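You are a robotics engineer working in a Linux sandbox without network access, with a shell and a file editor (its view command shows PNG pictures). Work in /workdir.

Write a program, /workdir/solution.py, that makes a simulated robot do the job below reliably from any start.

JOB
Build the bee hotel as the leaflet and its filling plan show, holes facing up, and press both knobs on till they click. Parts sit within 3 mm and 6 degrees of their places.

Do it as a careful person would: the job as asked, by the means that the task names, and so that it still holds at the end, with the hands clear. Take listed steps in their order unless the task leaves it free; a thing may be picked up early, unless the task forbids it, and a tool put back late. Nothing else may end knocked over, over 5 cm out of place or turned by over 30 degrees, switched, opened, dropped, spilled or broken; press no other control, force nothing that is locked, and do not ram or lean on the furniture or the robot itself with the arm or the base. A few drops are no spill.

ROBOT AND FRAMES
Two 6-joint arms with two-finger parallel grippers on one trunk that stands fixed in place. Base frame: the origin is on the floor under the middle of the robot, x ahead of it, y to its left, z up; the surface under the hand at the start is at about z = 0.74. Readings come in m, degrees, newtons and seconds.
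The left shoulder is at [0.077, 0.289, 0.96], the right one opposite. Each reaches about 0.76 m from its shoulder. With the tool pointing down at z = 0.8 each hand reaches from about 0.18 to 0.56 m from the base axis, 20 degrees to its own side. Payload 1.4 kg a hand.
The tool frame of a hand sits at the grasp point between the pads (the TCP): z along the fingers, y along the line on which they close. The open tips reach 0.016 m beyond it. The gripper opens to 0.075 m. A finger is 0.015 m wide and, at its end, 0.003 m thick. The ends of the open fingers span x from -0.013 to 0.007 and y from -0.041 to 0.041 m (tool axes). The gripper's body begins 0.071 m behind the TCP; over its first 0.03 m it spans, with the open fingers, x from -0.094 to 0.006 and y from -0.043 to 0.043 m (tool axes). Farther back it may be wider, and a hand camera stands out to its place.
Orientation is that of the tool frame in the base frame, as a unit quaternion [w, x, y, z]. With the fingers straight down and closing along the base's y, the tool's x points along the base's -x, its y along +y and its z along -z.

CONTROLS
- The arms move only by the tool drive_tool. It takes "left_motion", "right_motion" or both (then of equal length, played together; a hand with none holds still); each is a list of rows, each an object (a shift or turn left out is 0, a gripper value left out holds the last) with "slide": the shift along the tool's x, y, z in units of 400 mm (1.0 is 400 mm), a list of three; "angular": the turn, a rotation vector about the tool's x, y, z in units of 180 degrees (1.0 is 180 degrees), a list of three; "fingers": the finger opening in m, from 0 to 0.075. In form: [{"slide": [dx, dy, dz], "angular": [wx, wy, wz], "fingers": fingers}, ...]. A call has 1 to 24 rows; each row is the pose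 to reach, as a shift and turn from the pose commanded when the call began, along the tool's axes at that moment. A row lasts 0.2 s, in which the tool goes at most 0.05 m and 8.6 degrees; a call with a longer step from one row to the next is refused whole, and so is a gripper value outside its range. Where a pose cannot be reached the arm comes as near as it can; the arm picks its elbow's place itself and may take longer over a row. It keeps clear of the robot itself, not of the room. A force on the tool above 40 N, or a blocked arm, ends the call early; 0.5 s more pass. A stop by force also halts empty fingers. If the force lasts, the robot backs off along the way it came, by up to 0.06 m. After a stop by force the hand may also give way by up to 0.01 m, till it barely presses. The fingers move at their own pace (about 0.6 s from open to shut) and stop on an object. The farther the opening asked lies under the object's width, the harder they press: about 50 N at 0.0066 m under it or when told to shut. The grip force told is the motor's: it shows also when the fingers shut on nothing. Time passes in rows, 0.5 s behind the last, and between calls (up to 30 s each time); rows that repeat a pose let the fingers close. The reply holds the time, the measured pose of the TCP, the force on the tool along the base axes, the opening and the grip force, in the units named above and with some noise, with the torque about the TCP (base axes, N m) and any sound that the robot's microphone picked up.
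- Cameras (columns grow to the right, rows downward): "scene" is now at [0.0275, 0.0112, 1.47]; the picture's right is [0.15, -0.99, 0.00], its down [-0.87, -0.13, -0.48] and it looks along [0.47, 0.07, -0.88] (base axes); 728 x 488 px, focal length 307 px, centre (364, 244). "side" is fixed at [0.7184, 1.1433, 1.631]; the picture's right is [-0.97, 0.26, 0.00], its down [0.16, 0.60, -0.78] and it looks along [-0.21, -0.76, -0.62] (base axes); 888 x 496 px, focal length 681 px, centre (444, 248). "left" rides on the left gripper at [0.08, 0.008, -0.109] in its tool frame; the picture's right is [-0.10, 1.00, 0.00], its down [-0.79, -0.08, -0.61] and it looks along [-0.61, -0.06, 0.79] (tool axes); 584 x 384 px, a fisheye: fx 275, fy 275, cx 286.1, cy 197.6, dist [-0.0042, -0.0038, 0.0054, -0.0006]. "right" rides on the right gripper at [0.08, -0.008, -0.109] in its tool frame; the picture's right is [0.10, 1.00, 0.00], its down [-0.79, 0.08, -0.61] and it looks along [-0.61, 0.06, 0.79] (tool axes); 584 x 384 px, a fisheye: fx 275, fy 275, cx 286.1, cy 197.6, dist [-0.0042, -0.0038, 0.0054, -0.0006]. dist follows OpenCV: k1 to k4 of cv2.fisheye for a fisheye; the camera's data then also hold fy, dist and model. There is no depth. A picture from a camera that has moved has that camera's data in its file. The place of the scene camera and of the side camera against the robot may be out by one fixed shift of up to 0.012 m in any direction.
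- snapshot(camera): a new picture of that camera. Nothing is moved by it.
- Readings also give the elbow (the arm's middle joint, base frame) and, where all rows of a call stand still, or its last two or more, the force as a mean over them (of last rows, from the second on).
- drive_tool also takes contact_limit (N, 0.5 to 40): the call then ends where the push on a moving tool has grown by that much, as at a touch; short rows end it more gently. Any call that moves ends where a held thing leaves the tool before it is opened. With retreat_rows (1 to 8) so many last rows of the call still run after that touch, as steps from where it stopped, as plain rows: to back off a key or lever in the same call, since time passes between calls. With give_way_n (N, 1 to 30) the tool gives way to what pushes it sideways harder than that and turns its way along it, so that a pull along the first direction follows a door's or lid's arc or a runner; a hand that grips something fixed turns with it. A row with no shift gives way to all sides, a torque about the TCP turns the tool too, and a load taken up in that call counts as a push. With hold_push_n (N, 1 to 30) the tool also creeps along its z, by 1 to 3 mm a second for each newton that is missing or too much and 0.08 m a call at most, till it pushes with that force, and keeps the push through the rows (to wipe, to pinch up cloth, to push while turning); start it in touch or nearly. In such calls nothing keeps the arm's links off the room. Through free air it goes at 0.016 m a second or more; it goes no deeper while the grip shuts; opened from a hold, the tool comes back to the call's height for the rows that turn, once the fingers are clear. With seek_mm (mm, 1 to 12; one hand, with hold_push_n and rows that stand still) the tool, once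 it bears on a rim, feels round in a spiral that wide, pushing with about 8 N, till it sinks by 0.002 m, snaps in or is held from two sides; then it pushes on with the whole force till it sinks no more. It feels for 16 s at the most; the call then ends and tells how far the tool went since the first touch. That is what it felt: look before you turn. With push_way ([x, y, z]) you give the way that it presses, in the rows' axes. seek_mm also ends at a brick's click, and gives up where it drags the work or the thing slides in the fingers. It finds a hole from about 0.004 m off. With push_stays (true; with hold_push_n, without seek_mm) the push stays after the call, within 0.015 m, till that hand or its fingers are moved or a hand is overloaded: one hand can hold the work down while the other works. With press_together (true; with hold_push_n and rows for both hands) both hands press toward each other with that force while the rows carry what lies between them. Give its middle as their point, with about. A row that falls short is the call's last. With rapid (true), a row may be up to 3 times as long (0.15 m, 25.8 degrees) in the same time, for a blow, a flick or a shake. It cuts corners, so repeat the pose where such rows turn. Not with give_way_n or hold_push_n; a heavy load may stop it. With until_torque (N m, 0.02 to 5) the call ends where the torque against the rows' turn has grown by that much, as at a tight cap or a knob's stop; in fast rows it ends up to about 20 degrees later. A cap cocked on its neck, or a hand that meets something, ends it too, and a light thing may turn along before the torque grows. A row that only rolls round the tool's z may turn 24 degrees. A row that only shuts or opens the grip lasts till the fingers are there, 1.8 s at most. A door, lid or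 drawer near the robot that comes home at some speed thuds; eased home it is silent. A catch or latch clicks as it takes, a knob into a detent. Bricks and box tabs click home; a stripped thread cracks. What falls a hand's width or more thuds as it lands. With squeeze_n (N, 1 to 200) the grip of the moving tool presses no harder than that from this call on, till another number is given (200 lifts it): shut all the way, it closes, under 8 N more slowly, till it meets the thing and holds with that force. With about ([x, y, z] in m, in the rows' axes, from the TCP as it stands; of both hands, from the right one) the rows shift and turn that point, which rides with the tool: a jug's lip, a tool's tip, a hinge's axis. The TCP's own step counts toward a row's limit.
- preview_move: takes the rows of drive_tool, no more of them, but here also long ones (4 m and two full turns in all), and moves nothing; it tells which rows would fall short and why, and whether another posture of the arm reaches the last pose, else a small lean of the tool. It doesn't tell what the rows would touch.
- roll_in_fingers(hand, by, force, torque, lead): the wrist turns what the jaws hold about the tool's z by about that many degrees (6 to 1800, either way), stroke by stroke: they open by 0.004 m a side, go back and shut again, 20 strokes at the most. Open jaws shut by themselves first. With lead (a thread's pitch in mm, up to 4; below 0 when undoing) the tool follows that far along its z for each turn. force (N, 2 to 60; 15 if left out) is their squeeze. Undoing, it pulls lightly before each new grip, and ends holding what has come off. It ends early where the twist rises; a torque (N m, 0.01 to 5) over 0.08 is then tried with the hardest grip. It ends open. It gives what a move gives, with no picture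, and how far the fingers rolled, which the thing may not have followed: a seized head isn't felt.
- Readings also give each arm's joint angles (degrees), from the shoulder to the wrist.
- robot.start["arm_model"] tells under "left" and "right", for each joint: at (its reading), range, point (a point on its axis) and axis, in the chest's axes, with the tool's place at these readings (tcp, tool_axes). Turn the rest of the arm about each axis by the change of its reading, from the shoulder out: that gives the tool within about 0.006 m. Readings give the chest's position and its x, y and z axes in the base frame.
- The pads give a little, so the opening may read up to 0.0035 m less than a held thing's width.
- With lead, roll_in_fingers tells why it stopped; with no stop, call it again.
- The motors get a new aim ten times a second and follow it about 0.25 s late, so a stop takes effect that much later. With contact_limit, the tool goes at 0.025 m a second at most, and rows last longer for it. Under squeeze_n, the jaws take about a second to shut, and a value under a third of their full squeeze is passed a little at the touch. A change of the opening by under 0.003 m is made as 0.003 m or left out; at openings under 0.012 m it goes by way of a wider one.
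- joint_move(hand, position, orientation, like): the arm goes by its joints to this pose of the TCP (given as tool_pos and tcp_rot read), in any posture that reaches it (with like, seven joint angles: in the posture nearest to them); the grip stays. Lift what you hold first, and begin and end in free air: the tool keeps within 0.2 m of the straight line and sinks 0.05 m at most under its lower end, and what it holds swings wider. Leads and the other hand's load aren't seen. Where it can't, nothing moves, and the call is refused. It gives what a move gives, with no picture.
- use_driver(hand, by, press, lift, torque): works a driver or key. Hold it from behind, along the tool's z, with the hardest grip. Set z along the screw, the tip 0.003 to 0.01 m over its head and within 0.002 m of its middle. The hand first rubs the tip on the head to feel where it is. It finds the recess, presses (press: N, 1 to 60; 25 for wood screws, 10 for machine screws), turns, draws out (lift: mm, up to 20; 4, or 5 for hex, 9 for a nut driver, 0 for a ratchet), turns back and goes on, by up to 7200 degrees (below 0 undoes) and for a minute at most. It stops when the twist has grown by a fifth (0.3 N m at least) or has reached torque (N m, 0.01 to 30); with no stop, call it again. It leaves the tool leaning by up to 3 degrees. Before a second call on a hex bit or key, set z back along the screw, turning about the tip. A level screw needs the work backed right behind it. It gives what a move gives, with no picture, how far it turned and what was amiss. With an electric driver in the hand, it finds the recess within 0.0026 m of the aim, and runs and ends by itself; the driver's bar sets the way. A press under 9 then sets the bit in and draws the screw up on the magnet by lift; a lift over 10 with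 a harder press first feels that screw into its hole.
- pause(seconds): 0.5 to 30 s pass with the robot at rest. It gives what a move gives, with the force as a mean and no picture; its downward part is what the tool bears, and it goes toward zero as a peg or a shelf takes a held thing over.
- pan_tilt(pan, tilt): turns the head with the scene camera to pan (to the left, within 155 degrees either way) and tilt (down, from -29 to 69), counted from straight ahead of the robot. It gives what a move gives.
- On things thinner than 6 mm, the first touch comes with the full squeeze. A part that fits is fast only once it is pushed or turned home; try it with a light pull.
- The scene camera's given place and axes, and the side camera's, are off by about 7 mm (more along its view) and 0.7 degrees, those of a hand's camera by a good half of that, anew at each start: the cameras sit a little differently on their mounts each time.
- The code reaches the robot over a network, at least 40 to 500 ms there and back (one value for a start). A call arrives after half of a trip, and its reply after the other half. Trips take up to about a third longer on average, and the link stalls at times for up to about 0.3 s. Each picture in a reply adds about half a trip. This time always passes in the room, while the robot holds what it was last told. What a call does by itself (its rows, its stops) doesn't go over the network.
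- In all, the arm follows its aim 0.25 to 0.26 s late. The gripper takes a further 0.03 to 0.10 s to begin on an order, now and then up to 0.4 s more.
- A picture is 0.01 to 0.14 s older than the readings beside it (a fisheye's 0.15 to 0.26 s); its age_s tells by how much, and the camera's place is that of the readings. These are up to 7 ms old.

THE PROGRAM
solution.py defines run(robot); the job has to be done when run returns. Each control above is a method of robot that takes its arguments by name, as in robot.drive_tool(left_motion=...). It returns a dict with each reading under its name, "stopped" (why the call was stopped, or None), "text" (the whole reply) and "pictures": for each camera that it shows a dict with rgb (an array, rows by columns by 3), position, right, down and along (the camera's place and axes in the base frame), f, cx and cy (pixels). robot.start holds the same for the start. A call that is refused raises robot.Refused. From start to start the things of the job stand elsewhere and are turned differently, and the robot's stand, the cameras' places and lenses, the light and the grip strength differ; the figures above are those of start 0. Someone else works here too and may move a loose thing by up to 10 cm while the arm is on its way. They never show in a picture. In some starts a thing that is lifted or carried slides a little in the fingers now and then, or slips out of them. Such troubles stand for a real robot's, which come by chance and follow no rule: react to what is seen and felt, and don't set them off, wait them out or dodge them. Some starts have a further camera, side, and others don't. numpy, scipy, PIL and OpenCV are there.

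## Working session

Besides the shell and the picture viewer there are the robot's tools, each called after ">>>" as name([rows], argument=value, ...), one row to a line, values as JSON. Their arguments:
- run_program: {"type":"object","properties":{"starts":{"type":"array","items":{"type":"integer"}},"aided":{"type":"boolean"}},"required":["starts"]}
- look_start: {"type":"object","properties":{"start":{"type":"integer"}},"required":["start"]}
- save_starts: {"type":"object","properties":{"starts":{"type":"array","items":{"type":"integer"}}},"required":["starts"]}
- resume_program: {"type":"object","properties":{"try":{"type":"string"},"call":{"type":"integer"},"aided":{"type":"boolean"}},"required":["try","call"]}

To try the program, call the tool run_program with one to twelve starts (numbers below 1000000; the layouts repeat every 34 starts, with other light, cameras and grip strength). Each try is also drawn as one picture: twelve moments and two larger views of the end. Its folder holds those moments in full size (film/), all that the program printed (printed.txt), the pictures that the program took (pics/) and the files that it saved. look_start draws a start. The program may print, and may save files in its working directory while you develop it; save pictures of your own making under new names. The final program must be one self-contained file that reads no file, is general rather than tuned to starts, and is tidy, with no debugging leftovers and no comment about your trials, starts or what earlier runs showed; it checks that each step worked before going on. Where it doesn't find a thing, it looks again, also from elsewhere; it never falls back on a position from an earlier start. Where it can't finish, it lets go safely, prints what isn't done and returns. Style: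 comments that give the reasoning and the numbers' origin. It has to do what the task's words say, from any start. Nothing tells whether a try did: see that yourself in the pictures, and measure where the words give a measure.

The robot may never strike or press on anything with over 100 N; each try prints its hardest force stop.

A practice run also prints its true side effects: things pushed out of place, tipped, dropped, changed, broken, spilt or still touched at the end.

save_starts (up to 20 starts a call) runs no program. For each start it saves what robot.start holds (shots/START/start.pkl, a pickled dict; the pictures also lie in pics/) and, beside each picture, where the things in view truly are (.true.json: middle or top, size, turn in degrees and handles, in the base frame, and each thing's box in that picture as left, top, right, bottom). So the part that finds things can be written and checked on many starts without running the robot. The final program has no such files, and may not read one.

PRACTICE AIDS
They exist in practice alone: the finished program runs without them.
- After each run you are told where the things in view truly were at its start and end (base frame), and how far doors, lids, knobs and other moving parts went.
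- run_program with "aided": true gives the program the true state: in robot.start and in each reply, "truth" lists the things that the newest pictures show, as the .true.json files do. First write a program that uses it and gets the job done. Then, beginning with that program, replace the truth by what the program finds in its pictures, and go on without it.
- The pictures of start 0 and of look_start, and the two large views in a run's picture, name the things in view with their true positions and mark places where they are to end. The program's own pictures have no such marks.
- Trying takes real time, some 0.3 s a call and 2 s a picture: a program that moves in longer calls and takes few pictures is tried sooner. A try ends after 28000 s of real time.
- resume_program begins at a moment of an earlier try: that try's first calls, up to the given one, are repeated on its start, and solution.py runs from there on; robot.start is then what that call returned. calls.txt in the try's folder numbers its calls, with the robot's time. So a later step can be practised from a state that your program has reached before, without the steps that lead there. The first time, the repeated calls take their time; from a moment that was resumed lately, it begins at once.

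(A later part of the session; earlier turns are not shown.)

>>> run_program(starts=[169,170,171,172,173,174,175,176,177,178,179,180])

```text
start 169: the program ran to its end; ended at 1628 s after 540 calls; force stops 0; side effects: none; picture: runs/030_start169/film.png
truly, at the start (base frame, m): long divider middle [0.284, -0.315, 0.776], turned -96.0 degrees; short divider middle [0.369, -0.323, 0.776], turned -96.0 degrees; long divider middle [0.327, -0.319, 0.776], turned -96.0 degrees; short divider middle [0.412, -0.327, 0.776], turned -96.0 degrees; drilled block middle [0.497, -0.552, 0.782], turned 57.0 degrees; clay block middle [0.313, 0.008, 0.782], turned 159.0 degrees; drilled block middle [0.315, -0.084, 0.782], turned 36.0 degrees; reed bundle middle [0.642, -0.465, 0.782], turned -108.0 degrees; drilled log middle [0.497, -0.325, 0.783], turned 35.0 degrees; reed bundle middle [0.49, -0.422, 0.782], turned 53.0 degrees; drilled log middle [0.556, 0.286, 0.783], turned -79.0 degrees; reed bundle middle [0.588, -0.579, 0.782], turned -94.0 degrees; drilled block middle [0.564, 0.188, 0.782], turned 69.0 degrees; bird guard middle [0.36, 0.205, 0.754], turned -94.0 degrees; red knob middle [0.543, 0.364, 0.751], turned -6.0 degrees; red knob middle [0.479, 0.408, 0.751], turned -67.0 degrees
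truly, at the end (base frame, m): long divider middle [0.431, -0.1, 0.778], turned 90.0 degrees; short divider middle [0.46, -0.072, 0.778], turned -180.0 degrees; long divider middle [0.489, -0.1, 0.778], turned -90.0 degrees; short divider middle [0.46, -0.13, 0.778], turned -180.0 degrees; drilled block middle [0.517, -0.159, 0.79], turned 90.0 degrees; clay block middle [0.403, -0.102, 0.79], turned -90.0 degrees; drilled block middle [0.403, -0.159, 0.79], turned 90.0 degrees; reed bundle middle [0.461, -0.158, 0.79], turned -86.0 degrees; drilled log middle [0.459, -0.102, 0.79], turned 69.0 degrees; reed bundle middle [0.459, -0.042, 0.79], turned -175.0 degrees; drilled log middle [0.516, -0.042, 0.791], turned -138.0 degrees; reed bundle middle [0.518, -0.102, 0.79], turned 25.0 degrees; drilled block middle [0.401, -0.041, 0.79], turned 0.0 degrees; bird guard middle [0.461, -0.1, 0.859], turned -90.0 degrees; red knob middle [0.46, -0.206, 0.869], turned 56.0 degrees; red knob middle [0.46, 0.006, 0.869], turned -123.0 degrees
long dividers: long 1 has slid in the fingers
long dividers: the right arm's move was cut short (stopped in row 6 (right hand): the held thing left the tool)
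The bee hotel is built and both knobs have clicked.

start 170: the program ran to its end; ended at 1419 s after 495 calls; force stops 0; side effects: none; picture: runs/030_start170/film.png
truly, at the start (base frame, m): long divider middle [0.337, -0.184, 0.776], turned -97.0 degrees; short divider middle [0.422, -0.195, 0.776], turned -97.0 degrees; long divider middle [0.379, -0.19, 0.776], turned -97.0 degrees; short divider middle [0.465, -0.201, 0.776], turned -97.0 degrees; drilled block middle [0.592, -0.358, 0.782], turned 135.0 degrees; clay block middle [0.533, 0.27, 0.782], turned -15.0 degrees; drilled block middle [0.298, -0.368, 0.782], turned 44.0 degrees; reed bundle middle [0.487, -0.397, 0.782], turned 177.0 degrees; drilled log middle [0.267, -0.095, 0.783], turned 101.0 degrees; reed bundle middle [0.54, -0.222, 0.782], turned -109.0 degrees; drilled log middle [0.392, 0.527, 0.783], turned 60.0 degrees; reed bundle middle [0.271, 0.012, 0.782], turned -3.0 degrees; drilled block middle [0.554, 0.378, 0.782], turned 103.0 degrees; bird guard middle [0.372, 0.339, 0.754], turned -94.0 degrees; red knob middle [0.472, 0.537, 0.751], turned 63.0 degrees; red knob middle [0.244, 0.335, 0.751], turned 92.0 degrees
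truly, at the end (base frame, m): long divider middle [0.439, 0.05, 0.778], turned -90.0 degrees; short divider middle [0.41, 0.078, 0.778], turned -180.0 degrees; long divider middle [0.38, 0.05, 0.778], turned -90.0 degrees; short divider middle [0.41, 0.021, 0.778], turned -179.0 degrees; drilled block middle [0.468, -0.008, 0.79], turned 180.0 degrees; clay block middle [0.351, 0.049, 0.79], turned -90.0 degrees; drilled block middle [0.351, -0.008, 0.79], turned 90.0 degrees; reed bundle middle [0.467, 0.05, 0.79], turned -52.0 degrees; drilled log middle [0.408, 0.05, 0.79], turned -132.0 degrees; reed bundle middle [0.409, -0.006, 0.79], turned -10.0 degrees; drilled log middle [0.467, 0.107, 0.791], turned 54.0 degrees; reed bundle middle [0.412, 0.109, 0.79], turned -126.0 degrees; drilled block middle [0.352, 0.107, 0.79], turned 0.0 degrees; bird guard middle [0.41, 0.049, 0.859], turned 90.0 degrees; red knob middle [0.41, -0.056, 0.869], turned -34.0 degrees; red knob middle [0.41, 0.156, 0.869], turned 95.0 degrees
The bee hotel is built and both knobs have clicked.

start 171: the program ran to its end; ended at 1335 s after 474 calls; force stops 0; side effects: none; picture: runs/030_start171/film.png
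truly, at the start (base frame, m): long divider middle [0.269, -0.308, 0.776], turned -91.0 degrees; short divider middle [0.355, -0.309, 0.776], turned -91.0 degrees; long divider middle [0.312, -0.309, 0.776], turned -91.0 degrees; short divider middle [0.398, -0.31, 0.776], turned -91.0 degrees; drilled block middle [0.459, -0.395, 0.782], turned -94.0 degrees; clay block middle [0.528, 0.144, 0.782], turned -167.0 degrees; drilled block middle [0.284, -0.454, 0.782], turned 148.0 degrees; reed bundle middle [0.379, -0.441, 0.782], turned 81.0 degrees; drilled log middle [0.531, -0.228, 0.783], turned 73.0 degrees; reed bundle middle [0.527, -0.432, 0.782], turned 102.0 degrees; drilled log middle [0.563, 0.343, 0.783], turned -137.0 degrees; reed bundle middle [0.516, -0.302, 0.782], turned -76.0 degrees; drilled block middle [0.38, 0.48, 0.782], turned -143.0 degrees; bird guard middle [0.369, 0.217, 0.754], turned -90.0 degrees; red knob middle [0.51, 0.27, 0.751], turned 100.0 degrees; red knob middle [0.271, 0.4, 0.751], turned 170.0 degrees
truly, at the end (base frame, m): long divider middle [0.439, -0.05, 0.778], turned -90.0 degrees; short divider middle [0.41, -0.021, 0.778], turned 180.0 degrees; long divider middle [0.381, -0.05, 0.778], turned 90.0 degrees; short divider middle [0.41, -0.08, 0.778], turned 0.0 degrees; drilled block middle [0.352, -0.109, 0.79], turned 0.0 degrees; clay block middle [0.351, -0.049, 0.79], turned -180.0 degrees; drilled block middle [0.467, -0.109, 0.79], turned -180.0 degrees; reed bundle middle [0.41, 0.008, 0.79], turned 133.0 degrees; drilled log middle [0.409, -0.05, 0.79], turned 37.0 degrees; reed bundle middle [0.411, -0.109, 0.79], turned 143.0 degrees; drilled log middle [0.466, 0.007, 0.791], turned 159.0 degrees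; reed bundle middle [0.468, -0.05, 0.79], turned 45.0 degrees; drilled block middle [0.353, 0.007, 0.79], turned 90.0 degrees; bird guard middle [0.41, -0.05, 0.859], turned -90.0 degrees; red knob middle [0.41, 0.056, 0.869], turned -21.0 degrees; red knob middle [0.41, -0.156, 0.869], turned 21.0 degrees
clay and drilled blocks: clay is not where it was
The bee hotel is built and both knobs have clicked.

start 172: the program ran to its end; ended at 1329 s after 481 calls; force stops 0; side effects: none; picture: runs/030_start172/film.png
truly, at the start (base frame, m): long divider middle [0.204, -0.471, 0.776], turned -90.0 degrees; short divider middle [0.29, -0.471, 0.776], turned -90.0 degrees; long divider middle [0.247, -0.471, 0.776], turned -90.0 degrees; short divider middle [0.333, -0.471, 0.776], turned -90.0 degrees; drilled block middle [0.411, -0.562, 0.782], turned -5.0 degrees; clay block middle [0.442, 0.013, 0.782], turned 5.0 degrees; drilled block middle [0.38, -0.625, 0.782], turned -89.0 degrees; reed bundle middle [0.484, -0.536, 0.782], turned -163.0 degrees; drilled log middle [0.431, -0.316, 0.783], turned -82.0 degrees; reed bundle middle [0.465, -0.409, 0.782], turned 145.0 degrees; drilled log middle [0.353, 0.299, 0.783], turned 34.0 degrees; reed bundle middle [0.527, -0.319, 0.782], turned -144.0 degrees; drilled block middle [0.551, 0.186, 0.782], turned -174.0 degrees; bird guard middle [0.284, 0.128, 0.754], turned -90.0 degrees; red knob middle [0.582, 0.257, 0.751], turned 141.0 degrees; red knob middle [0.223, 0.368, 0.751], turned 53.0 degrees
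truly, at the end (base frame, m): long divider middle [0.389, -0.149, 0.778], turned 90.0 degrees; short divider middle [0.359, -0.121, 0.778], turned -1.0 degrees; long divider middle [0.331, -0.15, 0.778], turned 90.0 degrees; short divider middle [0.36, -0.178, 0.778], turned 0.0 degrees; drilled block middle [0.418, -0.209, 0.79], turned 180.0 degrees; clay block middle [0.301, -0.148, 0.79], turned -90.0 degrees; drilled block middle [0.302, -0.208, 0.79], turned 90.0 degrees; reed bundle middle [0.419, -0.151, 0.79], turned -38.0 degrees; drilled log middle [0.359, -0.15, 0.79], turned -104.0 degrees; reed bundle middle [0.361, -0.091, 0.79], turned -126.0 degrees; drilled log middle [0.417, -0.091, 0.791], turned -84.0 degrees; reed bundle middle [0.36, -0.209, 0.79], turned -22.0 degrees; drilled block middle [0.303, -0.091, 0.79], turned 90.0 degrees; bird guard middle [0.36, -0.151, 0.859], turned -90.0 degrees; red knob middle [0.36, -0.256, 0.869], turned 12.0 degrees; red knob middle [0.36, -0.044, 0.869], turned -159.0 degrees
The bee hotel is built and both knobs have clicked.

start 173: the program ran to its end; ended at 1402 s after 495 calls; force stops 0; side effects: none; picture: runs/030_start173/film.png
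truly, at the start (base frame, m): long divider middle [0.291, -0.481, 0.776], turned -63.0 degrees; short divider middle [0.368, -0.443, 0.776], turned -63.0 degrees; long divider middle [0.329, -0.462, 0.776], turned -63.0 degrees; short divider middle [0.406, -0.423, 0.776], turned -63.0 degrees; drilled block middle [0.505, -0.453, 0.782], turned 86.0 degrees; clay block middle [0.545, 0.116, 0.782], turned -106.0 degrees; drilled block middle [0.498, -0.375, 0.782], turned 8.0 degrees; reed bundle middle [0.51, -0.538, 0.782], turned -47.0 degrees; drilled log middle [0.569, -0.446, 0.783], turned -101.0 degrees; reed bundle middle [0.483, -0.622, 0.782], turned 69.0 degrees; drilled log middle [0.668, 0.112, 0.783], turned 1.0 degrees; reed bundle middle [0.259, -0.273, 0.782], turned -92.0 degrees; drilled block middle [0.693, 0.265, 0.782], turned -60.0 degrees; bird guard middle [0.351, 0.149, 0.754], turned 90.0 degrees; red knob middle [0.393, 0.335, 0.751], turned -169.0 degrees; red knob middle [0.305, 0.338, 0.751], turned -59.0 degrees
truly, at the end (base frame, m): long divider middle [0.438, -0.15, 0.778], turned 90.0 degrees; short divider middle [0.41, -0.12, 0.778], turned 0.0 degrees; long divider middle [0.38, -0.149, 0.778], turned 90.0 degrees; short divider middle [0.41, -0.178, 0.778], turned 0.0 degrees; drilled block middle [0.469, -0.209, 0.79], turned 179.0 degrees; clay block middle [0.352, -0.149, 0.79], turned -180.0 degrees; drilled block middle [0.351, -0.091, 0.79], turned 0.0 degrees; reed bundle middle [0.409, -0.091, 0.79], turned 77.0 degrees; drilled log middle [0.409, -0.15, 0.79], turned -61.0 degrees; reed bundle middle [0.41, -0.209, 0.79], turned 122.0 degrees; drilled log middle [0.467, -0.093, 0.791], turned 7.0 degrees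; reed bundle middle [0.469, -0.151, 0.79], turned -87.0 degrees; drilled block middle [0.352, -0.208, 0.79], turned -90.0 degrees; bird guard middle [0.41, -0.15, 0.859], turned 90.0 degrees; red knob middle [0.41, -0.044, 0.869], turned 89.0 degrees; red knob middle [0.41, -0.256, 0.869], turned -4.0 degrees
The bee hotel is built and both knobs have clicked.

start 174: the program ran to its end; ended at 1468 s after 468 calls; force stops 0; side effects: none; picture: runs/030_start174/film.png
truly, at the start (base frame, m): long divider middle [0.278, -0.296, 0.776], turned -104.0 degrees; short divider middle [0.361, -0.317, 0.776], turned -104.0 degrees; long divider middle [0.319, -0.306, 0.776], turned -104.0 degrees; short divider middle [0.403, -0.327, 0.776], turned -104.0 degrees; drilled block middle [0.583, -0.384, 0.782], turned -158.0 degrees; clay block middle [0.497, 0.255, 0.782], turned 110.0 degrees; drilled block middle [0.492, -0.305, 0.782], turned -100.0 degrees; reed bundle middle [0.364, -0.473, 0.782], turned 156.0 degrees; drilled log middle [0.266, -0.024, 0.783], turned -100.0 degrees; reed bundle middle [0.48, -0.159, 0.782], turned -88.0 degrees; drilled log middle [0.376, 0.445, 0.783], turned 113.0 degrees; reed bundle middle [0.575, -0.186, 0.782], turned 84.0 degrees; drilled block middle [0.644, 0.336, 0.782], turned -72.0 degrees; bird guard middle [0.33, 0.255, 0.754], turned -92.0 degrees; red knob middle [0.5, 0.438, 0.751], turned -24.0 degrees; red knob middle [0.242, 0.454, 0.751], turned 160.0 degrees
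truly, at the end (base frame, m): long divider middle [0.439, 0.0, 0.778], turned -90.0 degrees; short divider middle [0.41, 0.028, 0.778], turned -180.0 degrees; long divider middle [0.381, -0.001, 0.778], turned -90.0 degrees; short divider middle [0.411, -0.029, 0.778], turned -179.0 degrees; drilled block middle [0.353, -0.059, 0.79], turned -90.0 degrees; clay block middle [0.352, -0.001, 0.79], turned 0.0 degrees; drilled block middle [0.353, 0.056, 0.79], turned 0.0 degrees; reed bundle middle [0.467, 0.0, 0.79], turned -57.0 degrees; drilled log middle [0.409, 0.0, 0.79], turned 42.0 degrees; reed bundle middle [0.411, 0.059, 0.79], turned -128.0 degrees; drilled log middle [0.467, 0.057, 0.791], turned 0.0 degrees; reed bundle middle [0.409, -0.058, 0.79], turned 77.0 degrees; drilled block middle [0.469, -0.058, 0.79], turned -180.0 degrees; bird guard middle [0.409, -0.001, 0.859], turned -90.0 degrees; red knob middle [0.41, -0.106, 0.869], turned -144.0 degrees; red knob middle [0.41, 0.106, 0.869], turned 66.0 degrees
The bee hotel is built and both knobs have clicked.

start 175: the program ran to its end; ended at 1838 s after 607 calls; force stops 0; side effects: none; picture: runs/030_start175/film.png
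truly, at the start (base frame, m): long divider middle [0.287, -0.17, 0.776], turned -84.0 degrees; short divider middle [0.373, -0.161, 0.776], turned -84.0 degrees; long divider middle [0.33, -0.165, 0.776], turned -84.0 degrees; short divider middle [0.415, -0.157, 0.776], turned -84.0 degrees; drilled block middle [0.517, -0.28, 0.782], turned 6.0 degrees; clay block middle [0.618, 0.36, 0.782], turned 166.0 degrees; drilled block middle [0.502, -0.198, 0.782], turned -87.0 degrees; reed bundle middle [0.431, -0.364, 0.782], turned 108.0 degrees; drilled log middle [0.62, -0.243, 0.783], turned -163.0 degrees; reed bundle middle [0.631, -0.17, 0.782], turned -18.0 degrees; drilled log middle [0.631, 0.568, 0.783], turned -17.0 degrees; reed bundle middle [0.493, -0.1, 0.782], turned -69.0 degrees; drilled block middle [0.422, 0.556, 0.782], turned 142.0 degrees; bird guard middle [0.363, 0.364, 0.754], turned -84.0 degrees; red knob middle [0.526, 0.347, 0.751], turned -55.0 degrees; red knob middle [0.327, 0.602, 0.751], turned -2.0 degrees
truly, at the end (base frame, m): long divider middle [0.489, 0.1, 0.778], turned -90.0 degrees; short divider middle [0.46, 0.072, 0.778], turned 1.0 degrees; long divider middle [0.43, 0.099, 0.778], turned -90.0 degrees; short divider middle [0.46, 0.128, 0.778], turned 1.0 degrees; drilled block middle [0.402, 0.157, 0.79], turned 90.0 degrees; clay block middle [0.401, 0.099, 0.79], turned 91.0 degrees; drilled block middle [0.402, 0.042, 0.79], turned -90.0 degrees; reed bundle middle [0.46, 0.158, 0.79], turned 90.0 degrees; drilled log middle [0.459, 0.1, 0.79], turned 147.0 degrees; reed bundle middle [0.46, 0.043, 0.79], turned -31.0 degrees; drilled log middle [0.518, 0.157, 0.791], turned -107.0 degrees; reed bundle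 middle [0.518, 0.101, 0.79], turned -115.0 degrees; drilled block middle [0.518, 0.042, 0.79], turned 90.0 degrees; bird guard middle [0.459, 0.1, 0.859], turned 90.0 degrees; red knob middle [0.46, 0.206, 0.869], turned 107.0 degrees; red knob middle [0.46, -0.006, 0.869], turned -170.0 degrees
reed bundles: reeds 1 is not where it was
The bee hotel is built and both knobs have clicked.

start 176: the program ran to its end; ended at 1467 s after 462 calls; force stops 0; side effects: none; picture: runs/030_start176/film.png
truly, at the start (base frame, m): long divider middle [0.235, -0.2, 0.776], turned -128.0 degrees; short divider middle [0.303, -0.253, 0.776], turned -128.0 degrees; long divider middle [0.269, -0.227, 0.776], turned -128.0 degrees; short divider middle [0.337, -0.279, 0.776], turned -128.0 degrees; drilled block middle [0.456, -0.164, 0.782], turned 32.0 degrees; clay block middle [0.449, 0.256, 0.782], turned -123.0 degrees; drilled block middle [0.436, -0.301, 0.782], turned -168.0 degrees; reed bundle middle [0.456, -0.427, 0.782], turned 179.0 degrees; drilled log middle [0.517, -0.282, 0.783], turned 161.0 degrees; reed bundle middle [0.388, -0.424, 0.782], turned -74.0 degrees; drilled log middle [0.465, 0.53, 0.783], turned 173.0 degrees; reed bundle middle [0.202, 0.041, 0.782], turned -9.0 degrees; drilled block middle [0.567, 0.497, 0.782], turned -50.0 degrees; bird guard middle [0.306, 0.319, 0.754], turned -93.0 degrees; red knob middle [0.323, 0.605, 0.751], turned 51.0 degrees; red knob middle [0.515, 0.255, 0.751], turned -104.0 degrees
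truly, at the end (base frame, m): long divider middle [0.331, 0.049, 0.778], turned -90.0 degrees; short divider middle [0.36, 0.078, 0.778], turned 180.0 degrees; long divider middle [0.389, 0.049, 0.778], turned -90.0 degrees; short divider middle [0.361, 0.021, 0.778], turned -180.0 degrees; drilled block middle [0.303, 0.107, 0.79], turned 90.0 degrees; clay block middle [0.302, 0.049, 0.79], turned 180.0 degrees; drilled block middle [0.303, -0.009, 0.79], turned -90.0 degrees; reed bundle middle [0.359, 0.108, 0.79], turned -133.0 degrees; drilled log middle [0.36, 0.049, 0.79], turned -167.0 degrees; reed bundle middle [0.361, -0.009, 0.79], turned -51.0 degrees; drilled log middle [0.419, 0.108, 0.791], turned 49.0 degrees; reed bundle middle [0.417, 0.049, 0.79], turned 51.0 degrees; drilled block middle [0.418, -0.008, 0.79], turned -180.0 degrees; bird guard middle [0.359, 0.05, 0.859], turned 90.0 degrees; red knob middle [0.36, 0.156, 0.869], turned -12.0 degrees; red knob middle [0.36, -0.056, 0.869], turned -104.0 degrees
The bee hotel is built and both knobs have clicked.

start 177: the program ran to its end; ended at 1284 s after 457 calls; force stops 0; side effects: none; picture: runs/030_start177/film.png
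truly, at the start (base frame, m): long divider middle [0.25, -0.304, 0.776], turned -80.0 degrees; short divider middle [0.335, -0.289, 0.776], turned -80.0 degrees; long divider middle [0.292, -0.296, 0.776], turned -80.0 degrees; short divider middle [0.377, -0.281, 0.776], turned -80.0 degrees; drilled block middle [0.418, -0.421, 0.782], turned -65.0 degrees; clay block middle [0.532, 0.319, 0.782], turned 166.0 degrees; drilled block middle [0.25, -0.471, 0.782], turned -15.0 degrees; reed bundle middle [0.593, -0.389, 0.782], turned -166.0 degrees; drilled log middle [0.463, -0.223, 0.783], turned 111.0 degrees; reed bundle middle [0.494, -0.307, 0.782], turned -144.0 degrees; drilled log middle [0.507, 0.156, 0.783], turned -8.0 degrees; reed bundle middle [0.603, -0.236, 0.782], turned 9.0 degrees; drilled block middle [0.364, 0.459, 0.782], turned 155.0 degrees; bird guard middle [0.34, 0.216, 0.754], turned -98.0 degrees; red knob middle [0.286, 0.483, 0.751], turned 105.0 degrees; red knob middle [0.545, 0.41, 0.751], turned -89.0 degrees
truly, at the end (base frame, m): long divider middle [0.439, -0.05, 0.778], turned 90.0 degrees; short divider middle [0.41, -0.021, 0.778], turned 0.0 degrees; long divider middle [0.381, -0.05, 0.778], turned 90.0 degrees; short divider middle [0.409, -0.078, 0.778], turned 0.0 degrees; drilled block middle [0.468, -0.109, 0.79], turned 0.0 degrees; clay block middle [0.353, -0.05, 0.79], turned -180.0 degrees; drilled block middle [0.353, -0.108, 0.79], turned 180.0 degrees; reed bundle middle [0.41, -0.108, 0.79], turned -175.0 degrees; drilled log middle [0.41, -0.05, 0.79], turned 120.0 degrees; reed bundle middle [0.41, 0.009, 0.79], turned -22.0 degrees; drilled log middle [0.466, 0.007, 0.791], turned -59.0 degrees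; reed bundle middle [0.467, -0.049, 0.79], turned -45.0 degrees; drilled block middle [0.352, 0.008, 0.79], turned 0.0 degrees; bird guard middle [0.41, -0.05, 0.859], turned -90.0 degrees; red knob middle [0.41, 0.056, 0.869], turned 72.0 degrees; red knob middle [0.41, -0.156, 0.869], turned -98.0 degrees
The bee hotel is built and both knobs have clicked.

start 178: the program ran to its end; ended at 1977 s after 592 calls; force stops 0; side effects: none; picture: runs/030_start178/film.png
truly, at the start (base frame, m): long divider middle [0.298, -0.309, 0.776], turned -86.0 degrees; short divider middle [0.384, -0.302, 0.776], turned -86.0 degrees; long divider middle [0.341, -0.305, 0.776], turned -86.0 degrees; short divider middle [0.427, -0.299, 0.776], turned -86.0 degrees; drilled block middle [0.37, -0.17, 0.782], turned -53.0 degrees; clay block middle [0.572, 0.176, 0.782], turned 68.0 degrees; drilled block middle [0.361, -0.455, 0.782], turned 59.0 degrees; reed bundle middle [0.537, -0.302, 0.782], turned -145.0 degrees; drilled log middle [0.509, -0.226, 0.783], turned -21.0 degrees; reed bundle middle [0.629, -0.283, 0.782], turned -27.0 degrees; drilled log middle [0.659, 0.267, 0.783], turned 42.0 degrees; reed bundle middle [0.539, -0.431, 0.782], turned 94.0 degrees; drilled block middle [0.444, 0.508, 0.782], turned 7.0 degrees; bird guard middle [0.41, 0.297, 0.754], turned -101.0 degrees; red knob middle [0.576, 0.386, 0.751], turned 39.0 degrees; red knob middle [0.625, 0.469, 0.751], turned -27.0 degrees
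truly, at the end (base frame, m): long divider middle [0.489, 0.0, 0.778], turned 90.0 degrees; short divider middle [0.461, 0.03, 0.778], turned 0.0 degrees; long divider middle [0.431, 0.0, 0.778], turned 90.0 degrees; short divider middle [0.46, -0.03, 0.778], turned 0.0 degrees; drilled block middle [0.519, -0.058, 0.79], turned 90.0 degrees; clay block middle [0.402, 0.0, 0.79], turned 0.0 degrees; drilled block middle [0.403, -0.059, 0.79], turned -180.0 degrees; reed bundle middle [0.518, 0.0, 0.79], turned -30.0 degrees; drilled log middle [0.46, 0.0, 0.79], turned -19.0 degrees; reed bundle middle [0.461, -0.058, 0.79], turned -4.0 degrees; drilled log middle [0.517, 0.059, 0.791], turned -49.0 degrees; reed bundle middle [0.46, 0.059, 0.79], turned -138.0 degrees; drilled block middle [0.402, 0.059, 0.79], turned -180.0 degrees; bird guard middle [0.46, 0.0, 0.859], turned 90.0 degrees; red knob middle [0.46, 0.106, 0.869], turned -71.0 degrees; red knob middle [0.46, -0.106, 0.869], turned -126.0 degrees
logs: the right arm's move was cut short (stopped in row 10 (right hand): the held thing left the tool)
logs: the left arm's move was cut short (stopped in row 18 (left hand): the held thing left the tool)
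The bee hotel is built and both knobs have clicked.

start 179: the program ran to its end; ended at 1447 s after 479 calls; force stops 0; side effects: none; picture: runs/030_start179/film.png
truly, at the start (base frame, m): long divider middle [0.205, -0.397, 0.776], turned -75.0 degrees; short divider middle [0.289, -0.375, 0.776], turned -75.0 degrees; long divider middle [0.247, -0.386, 0.776], turned -75.0 degrees; short divider middle [0.33, -0.364, 0.776], turned -75.0 degrees; drilled block middle [0.543, -0.38, 0.782], turned -99.0 degrees; clay block middle [0.212, -0.133, 0.782], turned -55.0 degrees; drilled block middle [0.396, -0.536, 0.782], turned -123.0 degrees; reed bundle middle [0.319, -0.561, 0.782], turned -144.0 degrees; drilled log middle [0.189, -0.239, 0.783], turned 77.0 degrees; reed bundle middle [0.44, -0.412, 0.782], turned -162.0 degrees; drilled log middle [0.439, 0.083, 0.783], turned 41.0 degrees; reed bundle middle [0.421, -0.299, 0.782], turned -99.0 degrees; drilled block middle [0.53, 0.276, 0.782], turned -20.0 degrees; bird guard middle [0.268, 0.201, 0.754], turned -97.0 degrees; red knob middle [0.521, 0.112, 0.751], turned 69.0 degrees; red knob middle [0.37, 0.371, 0.751], turned -168.0 degrees
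truly, at the end (base frame, m): long divider middle [0.331, -0.1, 0.778], turned 90.0 degrees; short divider middle [0.36, -0.071, 0.778], turned 0.0 degrees; long divider middle [0.389, -0.1, 0.778], turned 90.0 degrees; short divider middle [0.36, -0.128, 0.778], turned 0.0 degrees; drilled block middle [0.302, -0.159, 0.79], turned 0.0 degrees; clay block middle [0.303, -0.099, 0.79], turned 0.0 degrees; drilled block middle [0.419, -0.159, 0.79], turned 0.0 degrees; reed bundle middle [0.36, -0.158, 0.79], turned -122.0 degrees; drilled log middle [0.417, -0.041, 0.791], turned 11.0 degrees; reed bundle middle [0.36, -0.041, 0.79], turned -25.0 degrees; drilled log middle [0.361, -0.099, 0.79], turned 134.0 degrees; reed bundle middle [0.416, -0.1, 0.79], turned -147.0 degrees; drilled block middle [0.301, -0.042, 0.79], turned 0.0 degrees; bird guard middle [0.36, -0.1, 0.859], turned -90.0 degrees; red knob middle [0.36, -0.206, 0.869], turned 102.0 degrees; red knob middle [0.36, 0.006, 0.869], turned 25.0 degrees
The bee hotel is built and both knobs have clicked.

start 180: the program ran to its end; ended at 1542 s after 534 calls; force stops 0; side effects: none; picture: runs/030_start180/film.png
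truly, at the start (base frame, m): long divider middle [0.319, -0.296, 0.776], turned -81.0 degrees; short divider middle [0.404, -0.282, 0.776], turned -81.0 degrees; long divider middle [0.361, -0.289, 0.776], turned -81.0 degrees; short divider middle [0.446, -0.275, 0.776], turned -81.0 degrees; drilled block middle [0.526, -0.304, 0.782], turned 153.0 degrees; clay block middle [0.63, 0.138, 0.782], turned 40.0 degrees; drilled block middle [0.345, -0.492, 0.782], turned -57.0 degrees; reed bundle middle [0.641, -0.471, 0.782], turned 52.0 degrees; drilled log middle [0.282, -0.09, 0.783], turned 77.0 degrees; reed bundle middle [0.599, -0.387, 0.782], turned -68.0 degrees; drilled log middle [0.292, 0.413, 0.783], turned 160.0 degrees; reed bundle middle [0.615, -0.228, 0.782], turned -177.0 degrees; drilled block middle [0.677, 0.322, 0.782], turned 30.0 degrees; bird guard middle [0.444, 0.235, 0.754], turned -4.0 degrees; red knob middle [0.531, 0.381, 0.751], turned 112.0 degrees; red knob middle [0.455, 0.409, 0.751], turned -34.0 degrees
truly, at the end (base frame, m): long divider middle [0.489, -0.049, 0.778], turned 90.0 degrees; short divider middle [0.46, -0.021, 0.778], turned -180.0 degrees; long divider middle [0.43, -0.05, 0.778], turned 90.0 degrees; short divider middle [0.459, -0.078, 0.778], turned -180.0 degrees; drilled block middle [0.402, -0.107, 0.79], turned -180.0 degrees; clay block middle [0.401, -0.05, 0.79], turned 0.0 degrees; drilled block middle [0.518, -0.106, 0.79], turned 0.0 degrees; reed bundle middle [0.461, -0.109, 0.79], turned 73.0 degrees; drilled log middle [0.461, -0.051, 0.79], turned 17.0 degrees; reed bundle middle [0.518, -0.049, 0.79], turned 36.0 degrees; drilled log middle [0.519, 0.009, 0.791], turned 118.0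 degrees; reed bundle middle [0.46, 0.008, 0.79], turned -72.0 degrees; drilled block middle [0.402, 0.009, 0.79], turned -89.0 degrees; bird guard middle [0.46, -0.051, 0.859], turned -90.0 degrees; red knob middle [0.46, 0.056, 0.869], turned 115.0 degrees; red knob middle [0.46, -0.156, 0.869], turned -20.0 degrees
logs: the left arm's move was cut short (stopped in row 8 (left hand): the held thing left the tool)
The bee hotel is built and both knobs have clicked.
```

```bash
cd /workdir && wc -l solution.py && md5sum solution.py && ls runs | tail -15 && ls runs/030_start178 && grep -n "open(\|pickle\|truth\|imwrite\|dbg" solution.py | head
```

```text
2268 solution.py
1e1a75f20d8925e0492b3d2155e4684d  solution.py
029_start32
029_start5
029_start9
030_start169
030_start170
030_start171
030_start172
030_start173
030_start174
030_start175
030_start176
030_start177
030_start178
030_start179
030_start180
calls.txt
film
film.png
pics
printed.txt
solution.py
```

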